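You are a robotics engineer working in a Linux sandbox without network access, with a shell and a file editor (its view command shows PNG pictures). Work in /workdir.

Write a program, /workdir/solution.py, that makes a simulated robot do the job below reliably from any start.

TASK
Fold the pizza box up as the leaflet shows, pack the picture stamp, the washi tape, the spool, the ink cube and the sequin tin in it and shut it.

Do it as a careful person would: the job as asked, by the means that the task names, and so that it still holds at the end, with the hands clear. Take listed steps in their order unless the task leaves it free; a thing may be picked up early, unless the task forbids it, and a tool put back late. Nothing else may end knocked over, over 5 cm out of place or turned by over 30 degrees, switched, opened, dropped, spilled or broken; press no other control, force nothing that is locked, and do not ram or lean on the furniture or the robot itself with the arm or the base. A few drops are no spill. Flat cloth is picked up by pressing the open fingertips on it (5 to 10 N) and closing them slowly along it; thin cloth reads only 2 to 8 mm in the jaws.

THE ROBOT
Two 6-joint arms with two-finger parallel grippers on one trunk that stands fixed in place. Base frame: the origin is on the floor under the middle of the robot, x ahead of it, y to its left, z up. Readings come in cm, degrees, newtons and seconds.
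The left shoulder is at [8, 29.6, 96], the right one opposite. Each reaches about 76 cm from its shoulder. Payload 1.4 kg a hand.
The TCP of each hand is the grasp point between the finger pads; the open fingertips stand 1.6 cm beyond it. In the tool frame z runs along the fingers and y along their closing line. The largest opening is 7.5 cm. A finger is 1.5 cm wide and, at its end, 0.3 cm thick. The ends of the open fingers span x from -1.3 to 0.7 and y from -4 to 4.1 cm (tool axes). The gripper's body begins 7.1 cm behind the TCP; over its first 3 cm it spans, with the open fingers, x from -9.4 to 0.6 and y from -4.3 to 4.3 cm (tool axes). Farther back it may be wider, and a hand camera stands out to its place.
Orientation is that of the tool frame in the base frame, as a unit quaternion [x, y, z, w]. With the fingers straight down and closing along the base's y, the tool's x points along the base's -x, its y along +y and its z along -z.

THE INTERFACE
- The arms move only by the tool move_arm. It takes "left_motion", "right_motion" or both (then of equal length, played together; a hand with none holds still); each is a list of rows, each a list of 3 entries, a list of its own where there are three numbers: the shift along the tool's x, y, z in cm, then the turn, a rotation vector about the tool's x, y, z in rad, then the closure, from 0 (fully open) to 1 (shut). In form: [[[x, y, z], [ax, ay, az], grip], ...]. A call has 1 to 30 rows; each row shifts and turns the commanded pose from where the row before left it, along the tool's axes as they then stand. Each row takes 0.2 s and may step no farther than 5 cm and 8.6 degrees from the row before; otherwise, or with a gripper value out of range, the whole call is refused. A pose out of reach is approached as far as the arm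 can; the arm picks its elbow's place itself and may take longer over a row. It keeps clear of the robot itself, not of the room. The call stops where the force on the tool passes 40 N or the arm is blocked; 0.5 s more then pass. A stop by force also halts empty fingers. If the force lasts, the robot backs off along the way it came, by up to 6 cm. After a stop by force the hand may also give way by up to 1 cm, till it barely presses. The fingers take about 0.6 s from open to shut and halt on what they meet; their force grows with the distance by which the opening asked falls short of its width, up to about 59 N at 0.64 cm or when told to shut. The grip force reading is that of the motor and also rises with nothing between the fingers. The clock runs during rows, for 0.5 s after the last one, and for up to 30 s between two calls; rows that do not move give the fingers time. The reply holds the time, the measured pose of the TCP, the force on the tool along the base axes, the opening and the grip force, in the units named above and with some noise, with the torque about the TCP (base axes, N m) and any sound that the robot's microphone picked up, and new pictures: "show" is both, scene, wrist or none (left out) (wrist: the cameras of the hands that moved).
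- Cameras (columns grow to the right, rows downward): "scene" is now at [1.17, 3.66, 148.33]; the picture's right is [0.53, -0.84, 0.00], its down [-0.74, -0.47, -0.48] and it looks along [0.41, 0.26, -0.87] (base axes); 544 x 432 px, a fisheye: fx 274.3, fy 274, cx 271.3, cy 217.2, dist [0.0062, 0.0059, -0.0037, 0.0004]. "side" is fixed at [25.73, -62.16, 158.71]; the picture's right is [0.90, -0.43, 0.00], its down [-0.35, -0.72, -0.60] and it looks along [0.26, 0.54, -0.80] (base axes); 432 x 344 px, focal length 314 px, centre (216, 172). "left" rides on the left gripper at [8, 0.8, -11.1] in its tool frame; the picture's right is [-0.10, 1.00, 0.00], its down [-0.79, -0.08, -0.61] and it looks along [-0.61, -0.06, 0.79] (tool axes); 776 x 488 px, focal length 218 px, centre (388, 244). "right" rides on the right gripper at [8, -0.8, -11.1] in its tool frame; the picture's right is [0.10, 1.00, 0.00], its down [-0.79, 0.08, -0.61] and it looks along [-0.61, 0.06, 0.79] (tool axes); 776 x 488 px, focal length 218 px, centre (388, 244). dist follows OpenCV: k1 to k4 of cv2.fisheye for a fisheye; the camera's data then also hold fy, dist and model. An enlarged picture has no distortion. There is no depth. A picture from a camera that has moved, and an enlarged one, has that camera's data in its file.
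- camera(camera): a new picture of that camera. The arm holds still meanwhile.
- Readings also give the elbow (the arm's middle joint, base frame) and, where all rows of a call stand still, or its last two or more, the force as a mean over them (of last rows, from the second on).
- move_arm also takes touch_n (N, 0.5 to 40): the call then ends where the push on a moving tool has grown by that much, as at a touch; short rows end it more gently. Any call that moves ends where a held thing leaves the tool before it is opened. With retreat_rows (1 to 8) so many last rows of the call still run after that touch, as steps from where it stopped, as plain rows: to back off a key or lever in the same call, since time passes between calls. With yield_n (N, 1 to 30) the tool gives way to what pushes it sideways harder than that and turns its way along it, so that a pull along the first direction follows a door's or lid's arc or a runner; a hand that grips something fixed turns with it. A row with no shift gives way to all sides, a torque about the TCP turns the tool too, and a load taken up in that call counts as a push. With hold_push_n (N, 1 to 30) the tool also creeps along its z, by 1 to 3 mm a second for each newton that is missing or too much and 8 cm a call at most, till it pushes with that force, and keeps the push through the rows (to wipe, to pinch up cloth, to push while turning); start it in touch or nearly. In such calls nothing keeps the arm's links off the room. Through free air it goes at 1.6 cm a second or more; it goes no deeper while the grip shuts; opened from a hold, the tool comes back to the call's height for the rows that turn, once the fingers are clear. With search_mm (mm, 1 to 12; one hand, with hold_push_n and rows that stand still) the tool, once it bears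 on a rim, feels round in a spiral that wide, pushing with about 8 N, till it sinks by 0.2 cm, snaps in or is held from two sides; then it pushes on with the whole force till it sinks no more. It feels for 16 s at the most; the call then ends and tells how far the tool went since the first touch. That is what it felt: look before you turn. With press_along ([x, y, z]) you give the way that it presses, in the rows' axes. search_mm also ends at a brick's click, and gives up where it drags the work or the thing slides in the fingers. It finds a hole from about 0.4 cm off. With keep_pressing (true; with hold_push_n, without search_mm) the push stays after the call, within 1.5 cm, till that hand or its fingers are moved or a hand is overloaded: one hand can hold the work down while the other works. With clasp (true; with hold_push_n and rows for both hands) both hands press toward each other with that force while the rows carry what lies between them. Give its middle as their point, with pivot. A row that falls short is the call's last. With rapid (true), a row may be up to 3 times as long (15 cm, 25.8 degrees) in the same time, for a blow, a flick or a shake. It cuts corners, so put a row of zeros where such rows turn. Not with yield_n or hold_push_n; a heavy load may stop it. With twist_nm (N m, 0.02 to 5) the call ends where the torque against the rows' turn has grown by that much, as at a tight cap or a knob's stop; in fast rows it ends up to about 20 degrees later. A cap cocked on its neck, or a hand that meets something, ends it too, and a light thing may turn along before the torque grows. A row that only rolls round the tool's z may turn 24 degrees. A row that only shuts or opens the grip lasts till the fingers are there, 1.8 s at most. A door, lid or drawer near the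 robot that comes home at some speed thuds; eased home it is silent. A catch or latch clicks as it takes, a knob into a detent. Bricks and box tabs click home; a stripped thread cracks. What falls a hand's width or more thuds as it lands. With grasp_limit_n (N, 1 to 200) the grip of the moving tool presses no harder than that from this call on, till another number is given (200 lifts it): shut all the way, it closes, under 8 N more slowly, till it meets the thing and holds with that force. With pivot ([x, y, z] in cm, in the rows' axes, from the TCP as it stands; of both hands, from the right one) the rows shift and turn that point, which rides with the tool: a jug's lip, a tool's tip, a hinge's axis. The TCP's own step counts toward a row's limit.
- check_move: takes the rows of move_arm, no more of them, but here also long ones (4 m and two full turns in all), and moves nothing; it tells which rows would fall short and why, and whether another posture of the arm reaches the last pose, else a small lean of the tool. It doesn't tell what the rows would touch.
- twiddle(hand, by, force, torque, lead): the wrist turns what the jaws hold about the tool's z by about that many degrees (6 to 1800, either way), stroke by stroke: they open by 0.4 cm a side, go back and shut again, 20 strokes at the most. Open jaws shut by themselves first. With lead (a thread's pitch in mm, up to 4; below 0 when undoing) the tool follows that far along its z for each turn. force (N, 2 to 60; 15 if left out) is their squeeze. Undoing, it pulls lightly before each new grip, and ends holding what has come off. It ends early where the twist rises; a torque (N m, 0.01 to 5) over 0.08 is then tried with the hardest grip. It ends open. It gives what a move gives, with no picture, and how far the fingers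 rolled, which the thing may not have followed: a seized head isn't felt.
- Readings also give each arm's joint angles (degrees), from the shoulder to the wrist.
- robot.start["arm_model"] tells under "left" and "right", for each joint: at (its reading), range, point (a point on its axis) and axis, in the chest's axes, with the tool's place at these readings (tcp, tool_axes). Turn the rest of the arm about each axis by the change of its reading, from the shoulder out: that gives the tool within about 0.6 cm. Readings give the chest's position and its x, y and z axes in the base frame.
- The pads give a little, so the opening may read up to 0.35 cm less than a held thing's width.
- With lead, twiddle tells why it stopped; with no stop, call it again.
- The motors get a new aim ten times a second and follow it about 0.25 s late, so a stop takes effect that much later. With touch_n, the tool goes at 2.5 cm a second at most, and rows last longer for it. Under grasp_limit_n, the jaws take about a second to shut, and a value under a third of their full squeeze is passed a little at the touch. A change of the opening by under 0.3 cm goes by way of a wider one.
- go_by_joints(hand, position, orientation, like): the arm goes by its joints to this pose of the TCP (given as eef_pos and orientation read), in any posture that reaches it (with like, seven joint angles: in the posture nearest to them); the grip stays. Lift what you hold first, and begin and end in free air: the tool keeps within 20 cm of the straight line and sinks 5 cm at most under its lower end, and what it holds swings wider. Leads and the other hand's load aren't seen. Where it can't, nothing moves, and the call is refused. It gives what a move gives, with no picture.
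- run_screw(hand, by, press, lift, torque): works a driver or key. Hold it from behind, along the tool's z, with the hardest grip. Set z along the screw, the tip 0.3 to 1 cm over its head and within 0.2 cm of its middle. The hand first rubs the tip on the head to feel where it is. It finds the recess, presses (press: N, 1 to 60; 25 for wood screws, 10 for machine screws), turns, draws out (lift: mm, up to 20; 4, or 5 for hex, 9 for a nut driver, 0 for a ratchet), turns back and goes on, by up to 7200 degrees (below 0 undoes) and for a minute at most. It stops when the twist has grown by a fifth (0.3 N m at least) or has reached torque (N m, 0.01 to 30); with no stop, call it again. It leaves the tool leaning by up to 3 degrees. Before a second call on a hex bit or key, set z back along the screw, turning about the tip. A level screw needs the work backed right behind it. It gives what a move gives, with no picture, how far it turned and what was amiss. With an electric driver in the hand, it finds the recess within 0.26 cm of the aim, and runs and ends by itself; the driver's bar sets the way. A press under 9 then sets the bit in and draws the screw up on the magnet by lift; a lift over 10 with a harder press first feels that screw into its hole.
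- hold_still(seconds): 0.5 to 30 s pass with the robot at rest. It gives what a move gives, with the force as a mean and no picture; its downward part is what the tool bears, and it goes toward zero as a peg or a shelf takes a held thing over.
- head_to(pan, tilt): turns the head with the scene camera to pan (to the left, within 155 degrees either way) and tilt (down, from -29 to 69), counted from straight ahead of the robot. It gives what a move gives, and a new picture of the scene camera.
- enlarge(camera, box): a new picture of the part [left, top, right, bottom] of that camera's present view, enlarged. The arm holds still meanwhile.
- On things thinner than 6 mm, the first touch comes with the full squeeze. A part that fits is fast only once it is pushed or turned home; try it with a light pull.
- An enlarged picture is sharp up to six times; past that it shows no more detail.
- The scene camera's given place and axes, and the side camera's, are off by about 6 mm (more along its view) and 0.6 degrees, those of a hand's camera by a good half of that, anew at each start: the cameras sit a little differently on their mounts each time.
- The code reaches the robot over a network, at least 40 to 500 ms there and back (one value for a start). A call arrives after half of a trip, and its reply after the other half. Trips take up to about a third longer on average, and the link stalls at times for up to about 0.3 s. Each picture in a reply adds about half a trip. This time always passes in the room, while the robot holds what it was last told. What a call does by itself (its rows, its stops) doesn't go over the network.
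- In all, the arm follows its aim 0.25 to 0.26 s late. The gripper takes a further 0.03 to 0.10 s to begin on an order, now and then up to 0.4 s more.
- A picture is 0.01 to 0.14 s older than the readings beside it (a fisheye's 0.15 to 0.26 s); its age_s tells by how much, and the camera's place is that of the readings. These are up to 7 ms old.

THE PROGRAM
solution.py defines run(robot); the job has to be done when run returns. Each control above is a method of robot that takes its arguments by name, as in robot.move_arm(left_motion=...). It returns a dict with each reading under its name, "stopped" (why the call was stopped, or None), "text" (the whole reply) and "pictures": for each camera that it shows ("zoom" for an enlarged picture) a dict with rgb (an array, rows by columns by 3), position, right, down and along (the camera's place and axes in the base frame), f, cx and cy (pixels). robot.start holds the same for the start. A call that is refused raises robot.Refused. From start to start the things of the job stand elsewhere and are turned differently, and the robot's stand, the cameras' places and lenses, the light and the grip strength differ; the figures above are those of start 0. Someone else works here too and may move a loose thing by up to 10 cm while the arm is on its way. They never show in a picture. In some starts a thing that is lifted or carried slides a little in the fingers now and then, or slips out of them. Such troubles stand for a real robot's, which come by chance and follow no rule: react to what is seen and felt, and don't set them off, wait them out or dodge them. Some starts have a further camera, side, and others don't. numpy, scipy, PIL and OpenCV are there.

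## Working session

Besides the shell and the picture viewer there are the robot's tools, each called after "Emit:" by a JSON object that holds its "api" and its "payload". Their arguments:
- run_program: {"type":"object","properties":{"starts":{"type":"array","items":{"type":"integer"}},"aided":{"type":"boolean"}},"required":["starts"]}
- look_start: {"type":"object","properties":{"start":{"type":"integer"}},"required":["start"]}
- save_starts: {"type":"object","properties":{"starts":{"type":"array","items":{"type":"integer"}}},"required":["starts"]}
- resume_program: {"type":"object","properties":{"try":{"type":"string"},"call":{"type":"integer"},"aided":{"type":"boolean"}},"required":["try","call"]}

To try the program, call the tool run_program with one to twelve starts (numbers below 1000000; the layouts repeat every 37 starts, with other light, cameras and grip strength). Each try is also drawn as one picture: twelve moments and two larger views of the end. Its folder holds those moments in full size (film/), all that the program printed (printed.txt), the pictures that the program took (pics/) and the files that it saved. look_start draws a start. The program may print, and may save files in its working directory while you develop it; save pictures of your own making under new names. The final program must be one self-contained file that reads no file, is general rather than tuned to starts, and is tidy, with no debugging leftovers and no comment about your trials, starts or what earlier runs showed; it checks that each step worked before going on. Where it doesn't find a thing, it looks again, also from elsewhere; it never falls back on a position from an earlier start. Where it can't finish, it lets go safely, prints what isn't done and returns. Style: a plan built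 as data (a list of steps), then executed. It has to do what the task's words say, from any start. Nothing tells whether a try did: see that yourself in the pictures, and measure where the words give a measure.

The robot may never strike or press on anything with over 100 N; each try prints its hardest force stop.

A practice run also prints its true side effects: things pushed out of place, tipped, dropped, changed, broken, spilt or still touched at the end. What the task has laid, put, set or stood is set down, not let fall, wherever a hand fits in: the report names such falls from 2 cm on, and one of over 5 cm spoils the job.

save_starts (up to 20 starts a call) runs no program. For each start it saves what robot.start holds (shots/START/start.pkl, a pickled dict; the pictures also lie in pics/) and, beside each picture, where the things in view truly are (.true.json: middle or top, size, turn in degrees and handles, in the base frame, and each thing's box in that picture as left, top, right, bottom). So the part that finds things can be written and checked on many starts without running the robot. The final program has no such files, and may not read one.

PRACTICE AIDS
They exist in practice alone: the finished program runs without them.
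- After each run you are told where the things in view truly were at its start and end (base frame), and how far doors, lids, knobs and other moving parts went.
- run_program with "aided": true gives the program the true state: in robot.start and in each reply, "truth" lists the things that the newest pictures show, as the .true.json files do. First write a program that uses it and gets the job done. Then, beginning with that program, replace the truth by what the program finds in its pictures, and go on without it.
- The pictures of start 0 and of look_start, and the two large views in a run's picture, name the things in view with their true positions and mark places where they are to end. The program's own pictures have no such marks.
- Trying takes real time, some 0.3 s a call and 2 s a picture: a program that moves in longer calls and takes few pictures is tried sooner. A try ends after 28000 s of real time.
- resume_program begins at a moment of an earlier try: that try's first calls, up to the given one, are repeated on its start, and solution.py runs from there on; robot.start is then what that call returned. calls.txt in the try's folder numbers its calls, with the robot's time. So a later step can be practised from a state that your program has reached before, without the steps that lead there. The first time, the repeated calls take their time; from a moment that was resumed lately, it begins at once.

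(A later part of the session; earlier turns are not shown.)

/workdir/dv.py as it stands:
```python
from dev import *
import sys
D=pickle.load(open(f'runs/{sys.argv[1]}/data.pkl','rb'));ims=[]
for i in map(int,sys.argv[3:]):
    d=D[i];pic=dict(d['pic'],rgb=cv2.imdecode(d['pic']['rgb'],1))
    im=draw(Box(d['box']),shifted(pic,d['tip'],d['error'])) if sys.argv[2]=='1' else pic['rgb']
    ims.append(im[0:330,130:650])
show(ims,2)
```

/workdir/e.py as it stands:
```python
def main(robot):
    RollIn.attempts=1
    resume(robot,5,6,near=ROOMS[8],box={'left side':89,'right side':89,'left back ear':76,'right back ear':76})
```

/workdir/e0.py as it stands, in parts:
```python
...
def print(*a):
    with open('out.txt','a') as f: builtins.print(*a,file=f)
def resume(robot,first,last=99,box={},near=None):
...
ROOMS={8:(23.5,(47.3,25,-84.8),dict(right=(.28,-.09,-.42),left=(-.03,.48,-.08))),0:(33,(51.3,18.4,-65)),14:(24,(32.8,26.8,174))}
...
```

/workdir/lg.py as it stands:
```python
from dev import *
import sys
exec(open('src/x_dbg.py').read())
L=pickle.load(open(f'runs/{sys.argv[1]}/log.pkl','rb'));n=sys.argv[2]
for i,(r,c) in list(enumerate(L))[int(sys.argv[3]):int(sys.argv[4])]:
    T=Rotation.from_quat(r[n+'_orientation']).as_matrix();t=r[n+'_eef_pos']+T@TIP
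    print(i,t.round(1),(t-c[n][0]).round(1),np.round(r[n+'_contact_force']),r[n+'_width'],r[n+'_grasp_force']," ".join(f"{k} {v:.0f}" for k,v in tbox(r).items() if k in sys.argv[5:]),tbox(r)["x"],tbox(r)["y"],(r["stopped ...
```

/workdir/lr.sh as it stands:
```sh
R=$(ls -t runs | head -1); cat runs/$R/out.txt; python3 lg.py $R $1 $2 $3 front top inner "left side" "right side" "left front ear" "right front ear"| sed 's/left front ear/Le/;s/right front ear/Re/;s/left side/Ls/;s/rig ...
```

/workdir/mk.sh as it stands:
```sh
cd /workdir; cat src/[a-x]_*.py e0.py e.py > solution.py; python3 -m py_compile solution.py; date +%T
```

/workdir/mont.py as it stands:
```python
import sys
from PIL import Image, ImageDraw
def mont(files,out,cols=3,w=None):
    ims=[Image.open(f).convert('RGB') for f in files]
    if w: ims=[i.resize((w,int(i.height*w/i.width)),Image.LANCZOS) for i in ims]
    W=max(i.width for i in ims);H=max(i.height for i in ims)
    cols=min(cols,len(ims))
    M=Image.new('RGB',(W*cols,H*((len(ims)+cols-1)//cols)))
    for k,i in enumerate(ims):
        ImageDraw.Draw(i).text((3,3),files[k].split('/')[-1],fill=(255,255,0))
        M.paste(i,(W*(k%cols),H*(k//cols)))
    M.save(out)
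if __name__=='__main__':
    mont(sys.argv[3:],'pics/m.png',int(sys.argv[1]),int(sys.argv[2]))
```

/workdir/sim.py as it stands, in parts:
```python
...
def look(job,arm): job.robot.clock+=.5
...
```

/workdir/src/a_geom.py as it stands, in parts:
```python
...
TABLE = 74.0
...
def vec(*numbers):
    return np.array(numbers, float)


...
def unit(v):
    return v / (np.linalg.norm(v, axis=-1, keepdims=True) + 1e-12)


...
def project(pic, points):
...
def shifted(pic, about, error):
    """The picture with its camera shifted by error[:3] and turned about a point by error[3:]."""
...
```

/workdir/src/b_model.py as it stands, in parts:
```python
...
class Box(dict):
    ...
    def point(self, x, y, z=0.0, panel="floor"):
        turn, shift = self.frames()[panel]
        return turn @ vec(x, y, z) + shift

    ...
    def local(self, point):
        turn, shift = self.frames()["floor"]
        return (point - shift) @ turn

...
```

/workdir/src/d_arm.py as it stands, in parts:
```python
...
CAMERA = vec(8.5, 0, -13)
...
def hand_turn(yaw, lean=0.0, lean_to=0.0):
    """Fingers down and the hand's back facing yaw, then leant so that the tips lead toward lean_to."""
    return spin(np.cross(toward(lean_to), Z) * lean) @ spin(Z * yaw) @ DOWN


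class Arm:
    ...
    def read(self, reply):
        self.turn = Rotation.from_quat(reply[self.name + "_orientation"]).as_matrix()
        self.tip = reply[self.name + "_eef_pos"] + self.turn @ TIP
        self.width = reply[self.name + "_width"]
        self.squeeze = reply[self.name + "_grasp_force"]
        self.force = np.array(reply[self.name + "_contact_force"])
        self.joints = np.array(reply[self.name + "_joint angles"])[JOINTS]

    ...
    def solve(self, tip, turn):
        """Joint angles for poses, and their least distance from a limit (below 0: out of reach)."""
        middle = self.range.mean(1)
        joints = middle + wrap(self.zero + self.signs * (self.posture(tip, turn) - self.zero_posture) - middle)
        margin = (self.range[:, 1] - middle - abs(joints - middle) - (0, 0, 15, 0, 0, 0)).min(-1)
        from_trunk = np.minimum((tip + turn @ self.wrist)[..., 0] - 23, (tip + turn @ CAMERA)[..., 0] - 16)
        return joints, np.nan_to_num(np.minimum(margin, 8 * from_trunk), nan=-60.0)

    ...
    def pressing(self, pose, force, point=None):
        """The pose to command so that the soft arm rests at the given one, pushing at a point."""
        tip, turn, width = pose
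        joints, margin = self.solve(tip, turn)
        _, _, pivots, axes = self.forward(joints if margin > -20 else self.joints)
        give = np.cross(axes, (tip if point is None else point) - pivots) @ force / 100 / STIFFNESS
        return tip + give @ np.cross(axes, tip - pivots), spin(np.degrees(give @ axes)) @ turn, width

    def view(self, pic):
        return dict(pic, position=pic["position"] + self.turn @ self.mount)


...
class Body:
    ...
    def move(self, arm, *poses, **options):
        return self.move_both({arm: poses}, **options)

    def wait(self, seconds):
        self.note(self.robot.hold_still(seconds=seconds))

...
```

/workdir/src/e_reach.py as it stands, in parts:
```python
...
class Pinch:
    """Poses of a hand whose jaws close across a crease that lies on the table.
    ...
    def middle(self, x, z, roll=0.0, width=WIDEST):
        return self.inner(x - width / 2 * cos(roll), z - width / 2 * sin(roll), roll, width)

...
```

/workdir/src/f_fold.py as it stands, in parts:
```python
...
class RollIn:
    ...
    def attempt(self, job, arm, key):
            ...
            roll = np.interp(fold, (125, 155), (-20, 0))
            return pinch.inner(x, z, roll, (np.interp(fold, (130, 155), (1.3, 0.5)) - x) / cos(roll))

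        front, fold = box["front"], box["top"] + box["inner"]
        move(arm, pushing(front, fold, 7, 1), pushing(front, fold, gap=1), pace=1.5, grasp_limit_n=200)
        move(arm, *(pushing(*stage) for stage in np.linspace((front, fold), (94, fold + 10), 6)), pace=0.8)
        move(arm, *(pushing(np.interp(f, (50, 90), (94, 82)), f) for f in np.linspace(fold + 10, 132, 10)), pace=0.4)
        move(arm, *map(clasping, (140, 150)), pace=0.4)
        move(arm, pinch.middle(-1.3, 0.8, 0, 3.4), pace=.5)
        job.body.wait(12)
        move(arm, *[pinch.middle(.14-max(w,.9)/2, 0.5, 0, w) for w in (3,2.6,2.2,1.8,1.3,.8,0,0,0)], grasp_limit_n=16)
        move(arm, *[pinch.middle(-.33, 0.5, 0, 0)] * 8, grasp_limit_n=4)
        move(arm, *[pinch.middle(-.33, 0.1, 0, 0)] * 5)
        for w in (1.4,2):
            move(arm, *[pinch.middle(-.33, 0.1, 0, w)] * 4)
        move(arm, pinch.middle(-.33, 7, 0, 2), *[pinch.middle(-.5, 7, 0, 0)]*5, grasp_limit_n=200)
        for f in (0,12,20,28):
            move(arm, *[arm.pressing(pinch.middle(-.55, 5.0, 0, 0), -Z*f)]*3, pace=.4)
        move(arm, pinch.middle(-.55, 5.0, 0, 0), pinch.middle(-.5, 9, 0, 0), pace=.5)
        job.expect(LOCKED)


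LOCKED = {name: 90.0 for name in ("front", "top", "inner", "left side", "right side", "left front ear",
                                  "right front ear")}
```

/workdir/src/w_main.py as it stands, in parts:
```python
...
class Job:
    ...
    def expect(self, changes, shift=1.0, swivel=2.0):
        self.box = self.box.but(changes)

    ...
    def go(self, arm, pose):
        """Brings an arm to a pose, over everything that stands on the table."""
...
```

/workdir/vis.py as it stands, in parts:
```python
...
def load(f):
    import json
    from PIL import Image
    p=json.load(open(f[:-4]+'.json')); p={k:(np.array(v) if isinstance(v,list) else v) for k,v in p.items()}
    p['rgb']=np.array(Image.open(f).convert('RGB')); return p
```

View /workdir/start0/pics/000_scene.png

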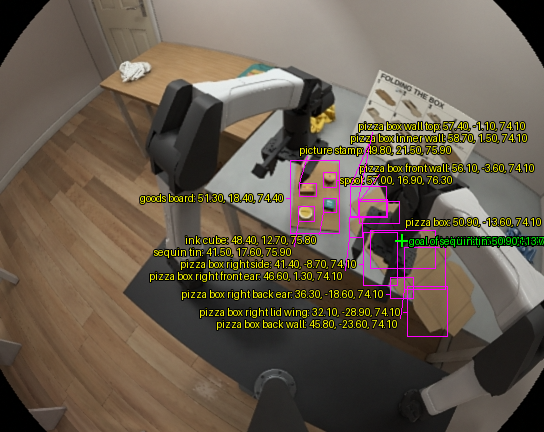

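```bash
cd /workdir && python3 - <<'E'
s=open('src/f_fold.py').read()
a=s.index("        move(arm, pinch.middle(-1.3, 0.8, 0, 3.4), pace=.5)")
b=s.index("        job.expect(LOCKED)")
s=s[:a]+'''        move(arm, pinch.middle(-1.3, 0.3, 0, 3.4), pace=.5)
        for w in (2.9,2.4,2.0,1.6,1.2):
            move(arm, *[pinch.middle(.14-w/2, 0.2, 0, w)]*3)
        for w in (1.6,2.2):
            move(arm, *[pinch.middle(-.4, 0.2, 0, w)] * 3)
        move(arm, pinch.middle(-.4, 7, 0, 2.2), *[pinch.middle(-.5, 7, 0, 0)]*5, grasp_limit_n=200)
        for f in (0,12,20,28):
            move(arm, *[arm.pressing(pinch.middle(-.55, 5.0, 0, 0), -Z*f)]*3, pace=.4)
        move(arm, pinch.middle(-.55, 5.0, 0, 0), pinch.middle(-.5, 9, 0, 0), pace=.5)
'''+s[b:]
open('src/f_fold.py','w').write(s)
E
sh mk.sh
```

```text
17:19:46
```

Emit:
{"api": "resume_program", "payload": {"try": "054_start8", "call": 213, "aided": true}}

```text
start 8: the program ran to its end; ended at 532 s after 29 calls; force stops 0; side effects: swap box lid is still touched; picture: runs/061_start8/film.png
truly, at the start (base frame, cm): pizza box middle [39.3, -10.4, 74.1], turned 179.0 degrees; picture stamp middle [46.9, 28.5, 75.9], turned -79.0 degrees; pizza box inside top [39.3, -10.6, 74.3], turned 179.0 degrees; washi tape middle [56.1, 29.5, 75.7], turned -85.0 degrees; spool middle [52.2, 21.7, 76.3], turned -85.0 degrees; ink cube middle [42.6, 20.6, 75.8], turned -94.0 degrees; sequin tin middle [37.8, 27.6, 75.9], turned -85.0 degrees; pizza box right side middle [28.6, -10.2, 74.1], turned to -0.0 degrees (shut 90.0, open 0.0); pizza box right front ear middle [28.9, 1.1, 74.1], turned to -0.0 degrees (shut 90.0, open 0.0); pizza box front wall middle [39.6, 0.8, 74.1], turned to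 -0.0 degrees (shut 90.0, open 0.0); pizza box wall top middle [39.6, 3.7, 74.1], turned to -0.0 degrees (shut 90.0, open 0.0); pizza box right back ear middle [28.4, -21.4, 74.1], turned to 0.0 degrees (shut 90.0, open 0.0); pizza box inner wall middle [39.7, 6.6, 74.1], turned to -0.0 degrees (shut 90.0, open 0.0); pizza box back wall middle [39.1, -21.6, 74.1], turned to -0.0 degrees (shut 90.0, open 0.0); pizza box left side middle [50.0, -10.6, 74.1], turned to -0.0 degrees (shut 90.0, open 0.0); pizza box left front ear middle [50.3, 0.6, 74.1], turned to -0.0 degrees (shut 90.0, open 0.0)
truly, at the end (base frame, cm): pizza box middle [38.0, -9.7, 74.1], turned 159.0 degrees; picture stamp middle [46.9, 28.5, 75.9], turned -79.0 degrees; pizza box inside top [37.9, -9.8, 74.3], turned 159.0 degrees; washi tape middle [56.1, 29.5, 75.7], turned -85.0 degrees; spool middle [52.2, 21.7, 76.3], turned -85.0 degrees; ink cube middle [42.6, 20.6, 75.8], turned -94.0 degrees; sequin tin middle [37.8, 27.6, 75.9], turned -85.0 degrees; pizza box lid middle [30.2, -30.2, 74.1], turned to 0.0 degrees (shut 90.0, open 0.0); pizza box lid flap middle [26.6, -39.8, 74.2], turned to 0.1 degrees (shut 90.0, open 0.0); pizza box wall top middle [40.9, -1.8, 79.4], turned to 70.1 degrees (shut 90.0, open 0.0); pizza box left lid wing middle [39.2, -33.9, 74.2], turned to 0.2 degrees (shut 90.0, open 0.0); pizza box right lid wing middle [21.1, -27.1, 74.2], turned to 0.1 degrees (shut 90.0, open 0.0); pizza box inner wall middle [40.8, -2.3, 77.0], turned to 106.2 degrees (shut 90.0, open 0.0); pizza box front wall middle [41.0, -1.5, 76.7], turned to 89.6 degrees (shut 90.0, open 0.0); pizza box right front ear middle [36.0, 0.0, 76.7], turned to 89.6 degrees (shut 90.0, open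 0.0); pizza box left front ear middle [45.8, -3.7, 76.7], turned to 89.6 degrees (shut 90.0, open 0.0)
truly, parts that move: pizza box right side turns from 90 (shut) to 0 (open) degrees: -0 at the start, -0 to 90 on the way, 89.9 at the end; pizza box right front ear turns from 90 (shut) to 0 (open) degrees: -0 at the start, -0 to 97.9 on the way, 89.6 at the end; pizza box front wall turns from 90 (shut) to 0 (open) degrees: -0 at the start, -0 to 91.3 on the way, 89.6 at the end; pizza box wall top turns from 90 (shut) to 0 (open) degrees: -0 at the start, -0 to 97.4 on the way, 70.1 at the end; pizza box right back ear turns from 90 (shut) to 0 (open) degrees: 0 at the start, 0 to 0 on the way, 0 at the end; pizza box inner wall turns from 90 (shut) to 0 (open) degrees: -0 at the start, -0 to 108 on the way, 106.2 at the end; pizza box back wall turns from 90 (shut) to 0 (open) degrees: -0 at the start, -0 to -0 on the way, -0 at the end; pizza box left side turns from 90 (shut) to 0 (open) degrees: -0 at the start, -0 to -0 on the way, -0 at the end
```

```bash
cd /workdir && sh lr.sh left 0 40
```

```text
 L0 c3/1 t483 r m0.7 x 38.1 y -9.6 yaw 159 front 47 top 3 inner 10 Rside 89 Rfear 80 Rbear 76 Lside 89 Lfear 80 Lbear 76
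  !! 10 stopped in row 3 (left hand): the held t []
  !! 13 stopped in row 3 (left hand): the held t []
  !! 15 stopped in row 3 (left hand): the held t []
 L2 c29/25 t532 l m0.9 front 90 top 70 inner 106 Rfear 90 Lfear 90
done roll the inner wall into its slots
0 [42.8 2.2 89. ] [0. 0. 0.] [ 3. -1. -0.] 7.48 0.0 front 47 top 3 inner 10 Rs 0 Re 80 Ls 0 Le 80 38.1 -9.6 
1 [42.8 2.2 89. ] [0. 0. 0.] [ 2. -1. -0.] 7.48 0.1 front 47 top 3 inner 10 Rs 0 Re 80 Ls 0 Le 80 38.1 -9.6 
2 [41.2 -1.6 88.1] [ 0. -0.1 0.2] [ 1. -1. 0.] 7.48 0.0 front 47 top 3 inner 10 Rs 0 Re 80 Ls 0 Le 80 38.1 -9.6 
3 [44.6 7.3 79.7] [ 0.1 -0. 0.2] [-0. 0. 3.] 5.17 0.0 front 47 top 3 inner 10 Rs 0 Re 80 Ls 0 Le 80 38.1 -9.6 
4 [41.9 0.4 81.8] [0.1 0.3 0.2] [4. 1. 0.] 5.16 0.1 front 90 top 6 inner 12 Rs 0 Re 90 Ls 0 Le 90 38.1 -9.6 
5 [41.4 -1.5 78.5] [-0.2 -1.2 1.1] [ 0. -0. 8.] 5.19 1.2 front 91 top 52 inner 32 Rs 0 Re 98 Ls 0 Le 98 38.1 -9.6 
6 [41.1 -2.2 77.8] [-0.1 -0.5 0.6] [-5. 5. 6.] 2.7 1.4 front 91 top 91 inner 35 Rs 0 Re 93 Ls 0 Le 93 38.1 -9.6 
7 [41. -2.6 75.4] [ 0.1 -0.4 0.5] [-2. 2. 5.] 3.4 1.1 front 90 top 97 inner 50 Rs 90 Re 90 Ls 0 Le 90 38.1 -9.6 
8 [41.1 -2.5 75.3] [ 0.2 -0.3 0.4] [ 1. -1. 4.] 2.94 1.8 front 90 top 97 inner 56 Rs 90 Re 90 Ls 0 Le 90 38.1 -9.6 
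9 [41.2 -2.2 75.2] [ 0.2 -0.2 0.4] [-2. 3. 0.] 2.43 1.3 front 88 top 79 inner 82 Rs 90 Re 90 Ls 0 Le 90 38.1 -9.6 stopped in row 3 (
10 [41.2 -2.1 75. ] [ 0.2 -0.2 0.2] [-2. 3. 3.] 2.41 1.9 front 88 top 82 inner 80 Rs 90 Re 90 Ls 0 Le 90 38.1 -9.6 
11 [41.2 -2. 74.8] [ 0.1 -0.2 -0. ] [ 2. -2. 0.] 2.02 8.7 front 89 top 80 inner 86 Rs 90 Re 90 Ls 0 Le 90 38.1 -9.6 
12 [41.3 -1.9 74.9] [ 0.2 -0.3 0. ] [-1. -1. -0.] 1.94 0.7 front 89 top 74 inner 95 Rs 90 Re 90 Ls 0 Le 90 38.1 -9.6 stopped in row 3 (
13 [41.2 -1.8 74.9] [ 0.1 -0.2 0.1] [ 3. -2. -0.] 1.5 9.3 front 90 top 71 inner 102 Rs 0 Re 90 Ls 0 Le 90 38.0 -9.7 
14 [41.4 -1.6 74.9] [ 0.2 -0.1 0.1] [ 2. -1. -1.] 1.5 0.5 front 90 top 70 inner 108 Rs 0 Re 90 Ls 0 Le 90 38.0 -9.7 stopped in row 3 (
15 [41.2 -1.4 74.8] [-0. -0. -0.] [ 2. -2. 0.] 1.2 0.4 front 90 top 70 inner 108 Rs 0 Re 90 Ls 0 Le 90 38.0 -9.7 
16 [41.1 -1.3 74.7] [-0.1 0. -0.1] [ 2. -2. -1.] 1.6 0.1 front 90 top 70 inner 108 Rs 0 Re 90 Ls 0 Le 90 38.0 -9.7 
17 [41.2 -1.5 74.9] [-0. -0.1 0. ] [-3. 2. -0.] 2.21 0.1 front 90 top 70 inner 108 Rs 0 Re 90 Ls 0 Le 90 38.0 -9.7 
18 [41.2 -1.6 81.5] [ 0. -0.1 -0.1] [ 1. -1. -2.] 0.01 40.9 front 90 top 70 inner 107 Rs 0 Re 90 Ls 0 Le 90 38.0 -9.7 
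19 [41. -1.5 79.7] [-0.2 0. 0.1] [-2. 3. -0.] 0.01 40.2 front 90 top 70 inner 107 Rs 0 Re 90 Ls 0 Le 90 38.0 -9.7 
20 [41. -1.3 79.5] [ 0.6 -0.5 1. ] [ 1. -1. 16.] 0.01 40.6 front 90 top 70 inner 106 Rs 0 Re 90 Ls 0 Le 90 38.0 -9.7 
21 [40.8 -1.2 79.2] [ 0.9 -0.9 1.6] [-1. 1. 23.] 0.01 40.5 front 90 top 71 inner 106 Rs 0 Re 90 Ls 0 Le 90 38.0 -9.7 
22 [40.6 -1. 78.7] [ 1.2 -1.1 1.9] [ 2. -1. 28.] 0.01 40.4 front 90 top 71 inner 106 Rs 0 Re 90 Ls 0 Le 90 38.0 -9.7 
23 [41.2 -1.4 83.5] [-0. 0. -0.1] [ 0. 1. -1.] 0.01 41.1 front 90 top 70 inner 106 Rs 0 Re 90 Ls 0 Le 90 38.0 -9.7 
24 [41.5 -1.1 88. ] [ 0.1 -0.1 -0.1] [ 4. -4. 0.] 7.49 0.1 front 90 top 70 inner 106 Rs 0 Re 90 Ls 0 Le 90 38.0 -9.7 
```

```bash
cd /workdir; python3 - <<'E'
import pickle
L=pickle.load(open('runs/061_start8/log.pkl','rb'))
print(set(k for r,_ in L for k in r))
for i in (14,15): print(L[i][0]['text'][:900]);print('--')
print([t for t in L[-1][0]['truth'] if 'inner' in t['name'] or 'top' in t['name'] or t['name']=='pizza box'])
E
python3 dv.py 061_start8 0 2; ls runs/061_start8 runs/061_start8/film; tail -30 runs/061_start8/calls.txt | cut -c1-200
```

```text
{'left_elbow', 'truth', 'right_orientation', 'left_mean force', 'stopped', 'clock', 'chest axes', 'head pan, tilt', 'left_moment', 'stopped in row 3 (left hand)', 'text', 'left_orientation', "left joints allow a turn about the tool's z of", 'right_contact_force', "right joints allow a turn about the tool's z of", 'left_eef_pos', 'left_contact_force', 'left_width', 'right_elbow', 'right_eef_pos', 'right_moment', 'right_joint angles', 'right_mean force', 'right_width', 'left_joint angles', 'chest position', 'right_grasp_force', 'left_grasp_force'}
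clock: 512.2
left_eef_pos: [41.01, -1.48, 76.48]
left_orientation: [0.193, 0.974, 0.0, 0.118]
left_contact_force: [2.4, -1.1, -1.1]
left_mean force: [7.18, -5.52, 0.5]
left_moment: [0.04, 0.0, -0.01]
left_width: 1.5
left_grasp_force: 0.5
left_joint angles: [42.6, 54.1, 0.0, 74.5, 39.8, 97.0, 19.5]
left_elbow: [23.13, 14.14, 111.82]
right_eef_pos: [28.92, -34.9, 75.86]
right_orientation: [0.188, 0.982, 0.015, -0.014]
right_contact_force: [1.9, -0.9, 0.4]
right_mean force: [1.9, -0.96, 0.89]
right_moment: [0.01, -0.03, -0.04]
right_width: 4.98
right_grasp_force: 0.1
right_joint angles: [-14.6, 25.3, 0.0, 131.4, 25.0, 88.3, 7.1]
right_elbow: [18.91, -33.61, 119.92]
left joints allow a turn about the tool's z of: [140.0, -100.0]
chest position: [0.0, 0.01, 96.01]
chest axes: [[1.0, 0.0, 0.0], [0.0, 1.0, 0.0], [0.0, 0.0, 1.0]]
head pan, tilt: [-10.0, 60.1]
stopped in row 3 (left hand): the he
--
clock: 513.6
left_eef_pos: [40.85, -1.35, 76.35]
left_orientation: [0.194, 0.974, 0.0, 0.114]
left_contact_force: [1.7, -2.3, 0.2]
left_moment: [0.04, -0.02, -0.02]
left_width: 1.2
left_grasp_force: 0.4
left_joint angles: [42.6, 54.1, 0.0, 74.8, 39.8, 96.9, 19.5]
left_elbow: [23.13, 14.14, 111.82]
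right_eef_pos: [28.92, -34.9, 75.86]
right_orientation: [0.188, 0.982, 0.016, -0.014]
right_contact_force: [2.0, -0.9, 0.0]
right_moment: [-0.02, -0.01, 0.01]
right_width: 4.98
right_grasp_force: 0.4
right_joint angles: [-14.6, 25.3, 0.0, 131.4, 25.0, 88.3, 7.1]
right_elbow: [18.91, -33.61, 119.92]
left joints allow a turn about the tool's z of: [140.0, -100.0]
chest position: [0.0, 0.01, 96.01]
chest axes: [[1.0, 0.0, 0.0], [0.0, 1.0, 0.0], [0.0, 0.0, 1.0]]
head pan, tilt: [-10.0, 60.1]
--
[{'name': 'pizza box', 'centre': [38.0, -9.7, 74.1], 'size': [16.3, 17.3, 0.3], 'yaw': 159.0, 'tilt': 0, 'foot_top_z': [74.0, 74.3]}, {'name': 'pizza box wall top', 'centre': [40.9, -1.8, 79.4], 'moves': 'turns', 'axis': [0.94, -0.35, 0.0], 'pivot': [41.1, -1.5, 79.3], 'now': 70.1, 'shut_open': [90.0, 0.0]}, {'name': 'pizza box inner wall', 'centre': [40.8, -2.3, 77.0], 'handles': [[40.7, -2.4, 75.3]], 'moves': 'turns', 'axis': [0.94, -0.35, 0.0], 'pivot': [40.8, -2.1, 79.5], 'now': 106.3, 'shut_open': [90.0, 0.0]}]
runs/061_start8:
calls.txt
data.pkl
film
film.png
log.pkl
out.txt
pics
printed.txt
solution.py

runs/061_start8/film:
00_478s.png
01_478s.png
02_481s.png
03_481s.png
04_481s.png
05_481s.png
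06_507s.png
07_507s.png
08_507s.png
09_507s.png
10_532s.png
11_532s.png
213 480.2 s move_arm
214 481.4 s head_to
215 483.2 s move_arm
216 483.4 s camera
217 485.8 s move_arm
218 488.0 s move_arm
219 488.3 s camera
220 491.8 s move_arm
221 494.8 s move_arm
222 498.8 s move_arm
223 500.5 s move_arm
224 502.6 s move_arm
225 503.8 s move_arm
226 506.0 s move_arm
227 506.9 s move_arm
228 508.6 s move_arm
229 509.7 s move_arm
230 511.1 s move_arm
231 512.2 s move_arm
232 513.6 s move_arm
233 514.8 s move_arm
234 516.2 s move_arm
235 518.4 s move_arm
236 520.6 s move_arm
237 522.5 s move_arm
238 524.1 s move_arm
239 525.9 s move_arm
240 529.9 s move_arm
241 531.5 s move_arm
242 531.6 s camera
```

View /workdir/pics/m.png

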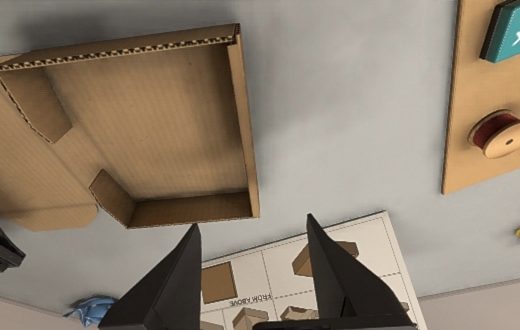

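```bash
cd /workdir && cat > e.py <<'E'
def peek(job,arm,tag):
    b=job.box
    best=None
    for yaw in range(0,360,15):
      for lean in (0,15,30):
        turn=hand_turn(yaw,lean,yaw)
        eye=b.point(4,6,12);tip=eye-turn@CAMERA
        along=turn@vec(-.61,0,.79);c=along@unit(b.point(4,-8,0)-eye)
        if tip[2]>TABLE+6.5 and arm.solve(tip,turn)[1]>2 and (best is None or c>best[0]): best=(c,tip,turn)
    return best
def shot(job,cam,tag,pts):
    r=job.robot.camera(camera=cam);pic=r['pictures'][cam]
    if cam!='scene' and cam!='side':
        arm=getattr(job.body,cam);pic=shifted(arm.view(pic),arm.tip,arm.error)
    uv=project(pic,np.array(pts));c=uv.mean(0);h=max(20,abs(uv-c).max()*1.1)
    H,W=pic['rgb'].shape[:2]
    bx=[int(max(0,c[0]-h)),int(max(0,c[1]-h)),int(min(W,c[0]+h)),int(min(H,c[1]+h))]
    Image.fromarray(job.robot.enlarge(camera=cam,box=bx)['pictures']['zoom']['rgb']).save(tag+'.jpg')
def main(robot):
    job=resume(robot,5,5,near=ROOMS[8],box={'left side':89,'right side':89,'left back ear':76,'right back ear':76})
    b=job.box;arm=job.body.left
    job.look(arm)
    turn=hand_turn(b['yaw']-180)
    eye=b.point(-1,3,14);tip=eye-turn@CAMERA
    print(b.local(tip),arm.solve(tip,turn))
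    job.go(arm,(tip,turn,7.5))
    shot(job,'left','a',[b.point(x,-8,z) for x in (-7,7) for z in (0,3)])
    shot(job,'left','b',[b.point(x,-8,z) for x in (2,7) for z in (0,1)])
E
sh mk.sh
```

```text
17:28:21
```

Emit:
{"api": "resume_program", "payload": {"try": "061_start8", "call": 241, "aided": true}}

```text
start 8: the program ran to its end; ended at 537 s after 4 calls; force stops 0; side effects: none; picture: runs/062_start8/film.png
truly, at the start (base frame, cm): pizza box middle [39.3, -10.4, 74.1], turned 179.0 degrees; picture stamp middle [46.9, 28.5, 75.9], turned -79.0 degrees; pizza box inside top [39.3, -10.6, 74.3], turned 179.0 degrees; washi tape middle [56.1, 29.5, 75.7], turned -85.0 degrees; spool middle [52.2, 21.7, 76.3], turned -85.0 degrees; ink cube middle [42.6, 20.6, 75.8], turned -94.0 degrees; sequin tin middle [37.8, 27.6, 75.9], turned -85.0 degrees; pizza box right side middle [28.6, -10.2, 74.1], turned to -0.0 degrees (shut 90.0, open 0.0); pizza box right front ear middle [28.9, 1.1, 74.1], turned to -0.0 degrees (shut 90.0, open 0.0); pizza box front wall middle [39.6, 0.8, 74.1], turned to -0.0 degrees (shut 90.0, open 0.0); pizza box wall top middle [39.6, 3.7, 74.1], turned to -0.0 degrees (shut 90.0, open 0.0); pizza box right back ear middle [28.4, -21.4, 74.1], turned to 0.0 degrees (shut 90.0, open 0.0); pizza box inner wall middle [39.7, 6.6, 74.1], turned to -0.0 degrees (shut 90.0, open 0.0); pizza box back wall middle [39.1, -21.6, 74.1], turned to -0.0 degrees (shut 90.0, open 0.0); pizza box left side middle [50.0, -10.6, 74.1], turned to -0.0 degrees (shut 90.0, open 0.0); pizza box left front ear middle [50.3, 0.6, 74.1], turned to -0.0 degrees (shut 90.0, open 0.0)
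truly, at the end (base frame, cm): pizza box middle [38.0, -9.7, 74.1], turned 159.0 degrees; picture stamp middle [46.9, 28.5, 75.9], turned -79.0 degrees; pizza box inside top [37.9, -9.8, 74.3], turned 159.0 degrees; washi tape middle [56.1, 29.5, 75.7], turned -85.0 degrees; spool middle [52.2, 21.7, 76.3], turned -85.0 degrees; ink cube middle [42.6, 20.6, 75.8], turned -94.0 degrees; sequin tin middle [37.8, 27.6, 75.9], turned -85.0 degrees; pizza box lid middle [30.2, -30.2, 74.1], turned to 0.0 degrees (shut 90.0, open 0.0); pizza box lid flap middle [26.6, -39.8, 74.2], turned to 0.1 degrees (shut 90.0, open 0.0); pizza box left side middle [45.6, -12.5, 76.7], turned to 89.6 degrees (shut 90.0, open 0.0); pizza box left back ear middle [39.9, -19.9, 76.7], turned to 77.3 degrees (shut 90.0, open 0.0); pizza box left lid wing middle [39.2, -33.9, 74.2], turned to 0.2 degrees (shut 90.0, open 0.0); pizza box right lid wing middle [21.1, -27.1, 74.2], turned to 0.1 degrees (shut 90.0, open 0.0); pizza box left front ear middle [45.8, -3.7, 76.7], turned to 89.6 degrees (shut 90.0, open 0.0); pizza box back wall middle [34.0, -20.2, 74.1], turned to -0.0 degrees (shut 90.0, open 0.0); pizza box wall top middle [40.9, -1.8, 79.4], turned to 70.1 degrees (shut 90.0, open 0.0)
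truly, parts that move: pizza box right side turns from 90 (shut) to 0 (open) degrees: -0 at the start, -0 to 90 on the way, 89.9 at the end; pizza box right front ear turns from 90 (shut) to 0 (open) degrees: -0 at the start, -0 to 97.9 on the way, 89.6 at the end; pizza box front wall turns from 90 (shut) to 0 (open) degrees: -0 at the start, -0 to 91.3 on the way, 89.6 at the end; pizza box wall top turns from 90 (shut) to 0 (open) degrees: -0 at the start, -0 to 97.4 on the way, 70.1 at the end; pizza box right back ear turns from 90 (shut) to 0 (open) degrees: 0 at the start, 0 to 0 on the way, 0 at the end; pizza box inner wall turns from 90 (shut) to 0 (open) degrees: -0 at the start, -0 to 108 on the way, 106.2 at the end; pizza box back wall turns from 90 (shut) to 0 (open) degrees: -0 at the start, -0 to -0 on the way, -0 at the end; pizza box left side turns from 90 (shut) to 0 (open) degrees: -0 at the start, -0 to 89.6 on the way, 89.6 at the end
```

```bash
cd /workdir && R=$(ls -t runs | head -1); cat runs/$R/out.txt; python3 mont.py 2 700 runs/$R/a.jpg runs/$R/b.jpg
```

```text
 L0 c2/0 t532 l m0.8 x 38.0 y -9.7 yaw 159 front 90 top 70 inner 106 Rside 89 Rfear 90 Rbear 76 Lside 89 Lfear 90 Lbear 76
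[-9.5  3.   1. ] (array([47.25, 85.78,   nan,   nan, 89.99, 26.25]), np.float64(-60.0))
  !! 1 None ['left hand out of reach, approached as far as the arm can: row 7 (row 7: the arm is stretched; short ']
  !! 2 None ['left hand out of reach, approached as far as the arm can: row 3 (row 3: the arm is stretched; short ']
TROUBLE the left arm could not get to its place
Traceback (most recent call last):
  File "/workdir/mont.py", line 14, in <module>
    mont(sys.argv[3:],'pics/m.png',int(sys.argv[1]),int(sys.argv[2]))
    ~~~~^^^^^^^^^^^^^^^^^^^^^^^^^^^^^^^^^^^^^^^^^^^^^^^^^^^^^^^^^^^^^
  File "/workdir/mont.py", line 4, in mont
    ims=[Image.open(f).convert('RGB') for f in files]
         ~~~~~~~~~~^^^
    fp = builtins.open(filename, "rb")
FileNotFoundError: [Errno 2] No such file or directory: 'runs/062_start8/a.jpg'
```

View /workdir/pics/m.png

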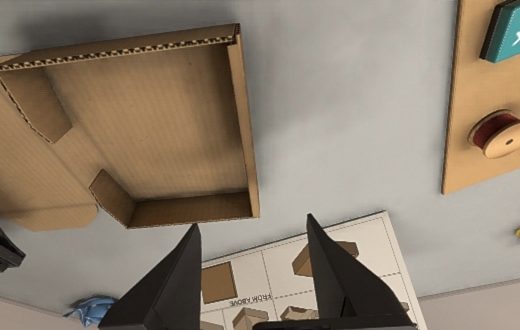

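```bash
cd /workdir && python3 - <<'E'
s=open('e.py').read()
a=s.index('def shot');b=s.index('def main')
open('e0.py','a').write(s[a:b])
open('e.py','w').write('''def main(robot):
    job=resume(robot,5,5,near=ROOMS[8],box={'left side':89,'right side':89,'left back ear':76,'right back ear':76,'front':90,'top':70,'inner':106})
    b=job.box;arm=job.body.right
    job.go(arm,(b.point(0,-3,3),hand_turn(b['yaw']-90),7.5))
    job.look(arm)
    shot(job,'right','a',[b.point(x,-8,z) for x in (-7,7) for z in (0,3)])
    shot(job,'right','b',[b.point(x,-8,z) for x in (2,7) for z in (0,1)])
''')
E
sh mk.sh
```

```text
17:29:51
```

Emit:
{"api": "resume_program", "payload": {"try": "061_start8", "call": 241, "aided": true}}

```text
start 8: the program ran to its end; ended at 537 s after 3 calls; force stops 0; side effects: none; picture: runs/063_start8/film.png
truly, at the start (base frame, cm): pizza box middle [39.3, -10.4, 74.1], turned 179.0 degrees; picture stamp middle [46.9, 28.5, 75.9], turned -79.0 degrees; pizza box inside top [39.3, -10.6, 74.3], turned 179.0 degrees; washi tape middle [56.1, 29.5, 75.7], turned -85.0 degrees; spool middle [52.2, 21.7, 76.3], turned -85.0 degrees; ink cube middle [42.6, 20.6, 75.8], turned -94.0 degrees; sequin tin middle [37.8, 27.6, 75.9], turned -85.0 degrees; pizza box right side middle [28.6, -10.2, 74.1], turned to -0.0 degrees (shut 90.0, open 0.0); pizza box right front ear middle [28.9, 1.1, 74.1], turned to -0.0 degrees (shut 90.0, open 0.0); pizza box front wall middle [39.6, 0.8, 74.1], turned to -0.0 degrees (shut 90.0, open 0.0); pizza box wall top middle [39.6, 3.7, 74.1], turned to -0.0 degrees (shut 90.0, open 0.0); pizza box right back ear middle [28.4, -21.4, 74.1], turned to 0.0 degrees (shut 90.0, open 0.0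); pizza box inner wall middle [39.7, 6.6, 74.1], turned to -0.0 degrees (shut 90.0, open 0.0); pizza box back wall middle [39.1, -21.6, 74.1], turned to -0.0 degrees (shut 90.0, open 0.0); pizza box left side middle [50.0, -10.6, 74.1], turned to -0.0 degrees (shut 90.0, open 0.0); pizza box left front ear middle [50.3, 0.6, 74.1], turned to -0.0 degrees (shut 90.0, open 0.0)
truly, at the end (base frame, cm): pizza box middle [38.0, -9.7, 74.1], turned 159.0 degrees; picture stamp middle [46.9, 28.5, 75.9], turned -79.0 degrees; pizza box inside top [37.9, -9.8, 74.3], turned 159.0 degrees; washi tape middle [56.1, 29.5, 75.7], turned -85.0 degrees; spool middle [52.2, 21.7, 76.3], turned -85.0 degrees; ink cube middle [42.6, 20.6, 75.8], turned -94.0 degrees; sequin tin middle [37.8, 27.6, 75.9], turned -85.0 degrees; pizza box left back ear middle [39.9, -19.9, 76.7], turned to 77.3 degrees (shut 90.0, open 0.0); pizza box wall top middle [40.9, -1.8, 79.4], turned to 70.1 degrees (shut 90.0, open 0.0); pizza box left side middle [45.6, -12.5, 76.7], turned to 89.6 degrees (shut 90.0, open 0.0); pizza box back wall middle [34.0, -20.2, 74.1], turned to -0.0 degrees (shut 90.0, open 0.0); pizza box right back ear middle [29.8, -16.1, 76.7], turned to 77.6 degrees (shut 90.0, open 0.0); pizza box inner wall middle [40.8, -2.3, 77.0], turned to 106.1 degrees (shut 90.0, open 0.0); pizza box front wall middle [41.0, -1.5, 76.7], turned to 89.6 degrees (shut 90.0, open 0.0); pizza box right front ear middle [36.0, 0.0, 76.7], turned to 89.6 degrees (shut 90.0, open 0.0); pizza box left front ear middle [45.8, -3.7, 76.7], turned to 89.6 degrees (shut 90.0, open 0.0)
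truly, parts that move: pizza box right side turns from 90 (shut) to 0 (open) degrees: -0 at the start, -0 to -0 on the way, -0 at the end; pizza box right front ear turns from 90 (shut) to 0 (open) degrees: -0 at the start, -0 to 89.6 on the way, 89.6 at the end; pizza box front wall turns from 90 (shut) to 0 (open) degrees: -0 at the start, -0 to 89.6 on the way, 89.6 at the end; pizza box wall top turns from 90 (shut) to 0 (open) degrees: -0 at the start, -0 to 70.1 on the way, 70.1 at the end; pizza box right back ear turns from 90 (shut) to 0 (open) degrees: 0 at the start, 0 to 77.6 on the way, 77.6 at the end; pizza box inner wall turns from 90 (shut) to 0 (open) degrees: -0 at the start, -0 to 106.3 on the way, 106.1 at the end; pizza box back wall turns from 90 (shut) to 0 (open) degrees: -0 at the start, -0 to -0 on the way, -0 at the end; pizza box left side turns from 90 (shut) to 0 (open) degrees: -0 at the start, -0 to 89.6 on the way, 89.6 at the end
```

```bash
cd /workdir && R=$(ls -t runs | head -1); cat runs/$R/out.txt; python3 mont.py 2 700 runs/$R/a.jpg runs/$R/b.jpg
```

```text
  !! 1 None ['right hand out of reach, approached as far as the arm can: row 11 (row 11: the arm would meet the ot']
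  !! 2 None ['right hand out of reach, approached as far as the arm can: row 2 (row 2: the arm would meet the othe']
TROUBLE the right arm could not get to its place
Traceback (most recent call last):
  File "/workdir/mont.py", line 14, in <module>
    mont(sys.argv[3:],'pics/m.png',int(sys.argv[1]),int(sys.argv[2]))
    ~~~~^^^^^^^^^^^^^^^^^^^^^^^^^^^^^^^^^^^^^^^^^^^^^^^^^^^^^^^^^^^^^
  File "/workdir/mont.py", line 4, in mont
    ims=[Image.open(f).convert('RGB') for f in files]
         ~~~~~~~~~~^^^
    fp = builtins.open(filename, "rb")
FileNotFoundError: [Errno 2] No such file or directory: 'runs/063_start8/a.jpg'
```

```bash
cd /workdir && sed -i 's/    b=job.box;arm=job.body.right/    b=job.box;arm=job.body.right;job.park(job.body.left)/' e.py && sh mk.sh
```

```text
17:39:21
```

Emit:
{"api": "resume_program", "payload": {"try": "061_start8", "call": 241, "aided": true}}

```text
start 8: the program ran to its end; ended at 541 s after 8 calls; force stops 0; side effects: none; picture: runs/064_start8/film.png
truly, at the start (base frame, cm): pizza box middle [39.3, -10.4, 74.1], turned 179.0 degrees; picture stamp middle [46.9, 28.5, 75.9], turned -79.0 degrees; pizza box inside top [39.3, -10.6, 74.3], turned 179.0 degrees; washi tape middle [56.1, 29.5, 75.7], turned -85.0 degrees; spool middle [52.2, 21.7, 76.3], turned -85.0 degrees; ink cube middle [42.6, 20.6, 75.8], turned -94.0 degrees; sequin tin middle [37.8, 27.6, 75.9], turned -85.0 degrees; pizza box right side middle [28.6, -10.2, 74.1], turned to -0.0 degrees (shut 90.0, open 0.0); pizza box right front ear middle [28.9, 1.1, 74.1], turned to -0.0 degrees (shut 90.0, open 0.0); pizza box front wall middle [39.6, 0.8, 74.1], turned to -0.0 degrees (shut 90.0, open 0.0); pizza box wall top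 middle [39.6, 3.7, 74.1], turned to -0.0 degrees (shut 90.0, open 0.0); pizza box right back ear middle [28.4, -21.4, 74.1], turned to 0.0 degrees (shut 90.0, open 0.0); pizza box inner wall middle [39.7, 6.6, 74.1], turned to -0.0 degrees (shut 90.0, open 0.0); pizza box back wall middle [39.1, -21.6, 74.1], turned to -0.0 degrees (shut 90.0, open 0.0); pizza box left side middle [50.0, -10.6, 74.1], turned to -0.0 degrees (shut 90.0, open 0.0); pizza box left front ear middle [50.3, 0.6, 74.1], turned to -0.0 degrees (shut 90.0, open 0.0)
truly, at the end (base frame, cm): pizza box middle [38.0, -9.7, 74.1], turned 159.0 degrees; picture stamp middle [46.9, 28.5, 75.9], turned -79.0 degrees; pizza box inside top [37.9, -9.8, 74.3], turned 159.0 degrees; washi tape middle [56.1, 29.5, 75.7], turned -85.0 degrees; spool middle [52.2, 21.7, 76.3], turned -85.0 degrees; ink cube middle [42.6, 20.6, 75.8], turned -94.0 degrees; sequin tin middle [37.8, 27.6, 75.9], turned -85.0 degrees; pizza box inner wall middle [40.8, -2.3, 77.0], turned to 105.9 degrees (shut 90.0, open 0.0); pizza box wall top middle [40.9, -1.8, 79.4], turned to 70.1 degrees (shut 90.0, open 0.0); pizza box front wall middle [41.0, -1.5, 76.7], turned to 89.6 degrees (shut 90.0, open 0.0); pizza box right front ear middle [36.0, 0.0, 76.7], turned to 89.6 degrees (shut 90.0, open 0.0); pizza box right side middle [30.4, -6.8, 76.7], turned to 89.9 degrees (shut 90.0, open 0.0); pizza box left side middle [45.6, -12.5, 76.7], turned to 89.6 degrees (shut 90.0, open 0.0); pizza box right back ear middle [29.8, -16.1, 76.7], turned to 77.6 degrees (shut 90.0, open 0.0); pizza box left back ear middle [39.9, -19.9, 76.7], turned to 77.3 degrees (shut 90.0, open 0.0); pizza box back wall middle [34.0, -20.2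, 74.1], turned to -0.0 degrees (shut 90.0, open 0.0)
truly, parts that move: pizza box right side turns from 90 (shut) to 0 (open) degrees: -0 at the start, -0 to 89.9 on the way, 89.9 at the end; pizza box right front ear turns from 90 (shut) to 0 (open) degrees: -0 at the start, -0 to 89.6 on the way, 89.6 at the end; pizza box front wall turns from 90 (shut) to 0 (open) degrees: -0 at the start, -0 to 89.6 on the way, 89.6 at the end; pizza box wall top turns from 90 (shut) to 0 (open) degrees: -0 at the start, -0 to 70.1 on the way, 70.1 at the end; pizza box right back ear turns from 90 (shut) to 0 (open) degrees: 0 at the start, 0 to 77.6 on the way, 77.6 at the end; pizza box inner wall turns from 90 (shut) to 0 (open) degrees: -0 at the start, -0 to 106.3 on the way, 105.9 at the end; pizza box back wall turns from 90 (shut) to 0 (open) degrees: -0 at the start, -0 to -0 on the way, -0 at the end; pizza box left side turns from 90 (shut) to 0 (open) degrees: -0 at the start, -0 to 89.6 on the way, 89.6 at the end
```

```bash
cd /workdir && R=$(ls -t runs | head -1); cat runs/$R/out.txt; python3 mont.py 2 700 runs/$R/a.jpg runs/$R/b.jpg
```

```text
 L0 c4/2 t540 r m0.5 x 38.0 y -9.7 yaw 159 front 90 top 70 inner 106 Rside 90 Rfear 90 Rbear 78 Lside 90 Lfear 90 Lbear 77
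```

View /workdir/pics/m.png

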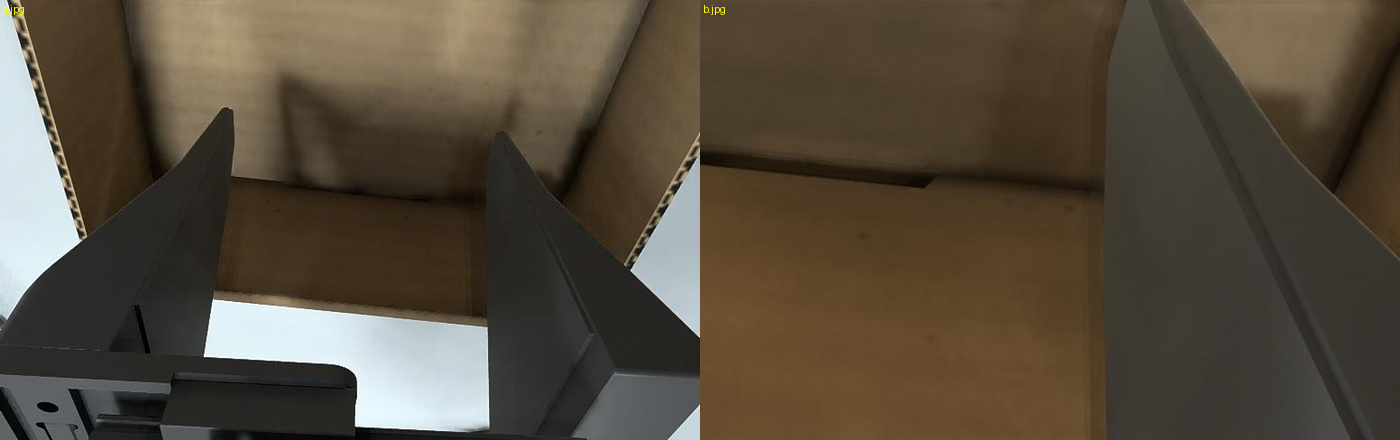

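```bash
cd /workdir && sed -i 's/{v:.0f}/{v:.1f}/' lg.py && cat > lr.sh <<'E'
R=$(ls -t runs | head -1); cat runs/$R/out.txt; A=$1; B=$2; C=$3; shift 3; [ $# = 0 ] && set front top inner; python3 lg.py $R $A $B $C "$@" | sed 's/left front ear/Le/;s/right front ear/Re/;s/left side/Ls/;s/right side/Rs/;s/  */ /g;s/stopped in row.*/!/' | cut -c1-140
E
cat > e.py <<'E'
def main(robot):
    job=resume(robot,5,5,near=ROOMS[8],box={'left side':89,'right side':89,'left back ear':76,'right back ear':76,'front':90,'top':70,'inner':106})
    arm=job.body.left;move=job.body.move
    job.look(arm)
    pinch=min((Pinch(job.box,'front',0,f,15,0) for f in (1,-1)),key=lambda p:np.linalg.norm(p.upright-arm.turn))
    move(arm,pinch.middle(-.4,7,0,2.6),pinch.middle(-.4,.2,0,2.6),pace=1)
    move(arm,*[pinch.middle(-.35,.2,0,1.3)]*3)
    move(arm,*[pinch.middle(-.35,.2,0,0)]*5,grasp_limit_n=12)
    job.body.wait(4)
    move(arm,*[pinch.middle(-.35,.2,0,0)]*5,grasp_limit_n=4)
    job.body.wait(4)
    for w in (1.3,1.7,2.2):
        move(arm, *[pinch.middle(-.35, 0.2, 0, w)] * 3)
    move(arm, pinch.middle(-.4, 7, 0, 2.2), *[pinch.middle(-.5, 7, 0, 0)]*5, grasp_limit_n=200)
    for f in (0,12,20,28):
        move(arm, *[arm.pressing(pinch.middle(-.65, 5.0, 0, 0), -Z*f)]*3, pace=.4)
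    move(arm, pinch.middle(-.55, 5.0, 0, 0), pinch.middle(-.5, 9, 0, 0), pace=.5)
E
sh mk.sh
```

```text
17:44:50
```

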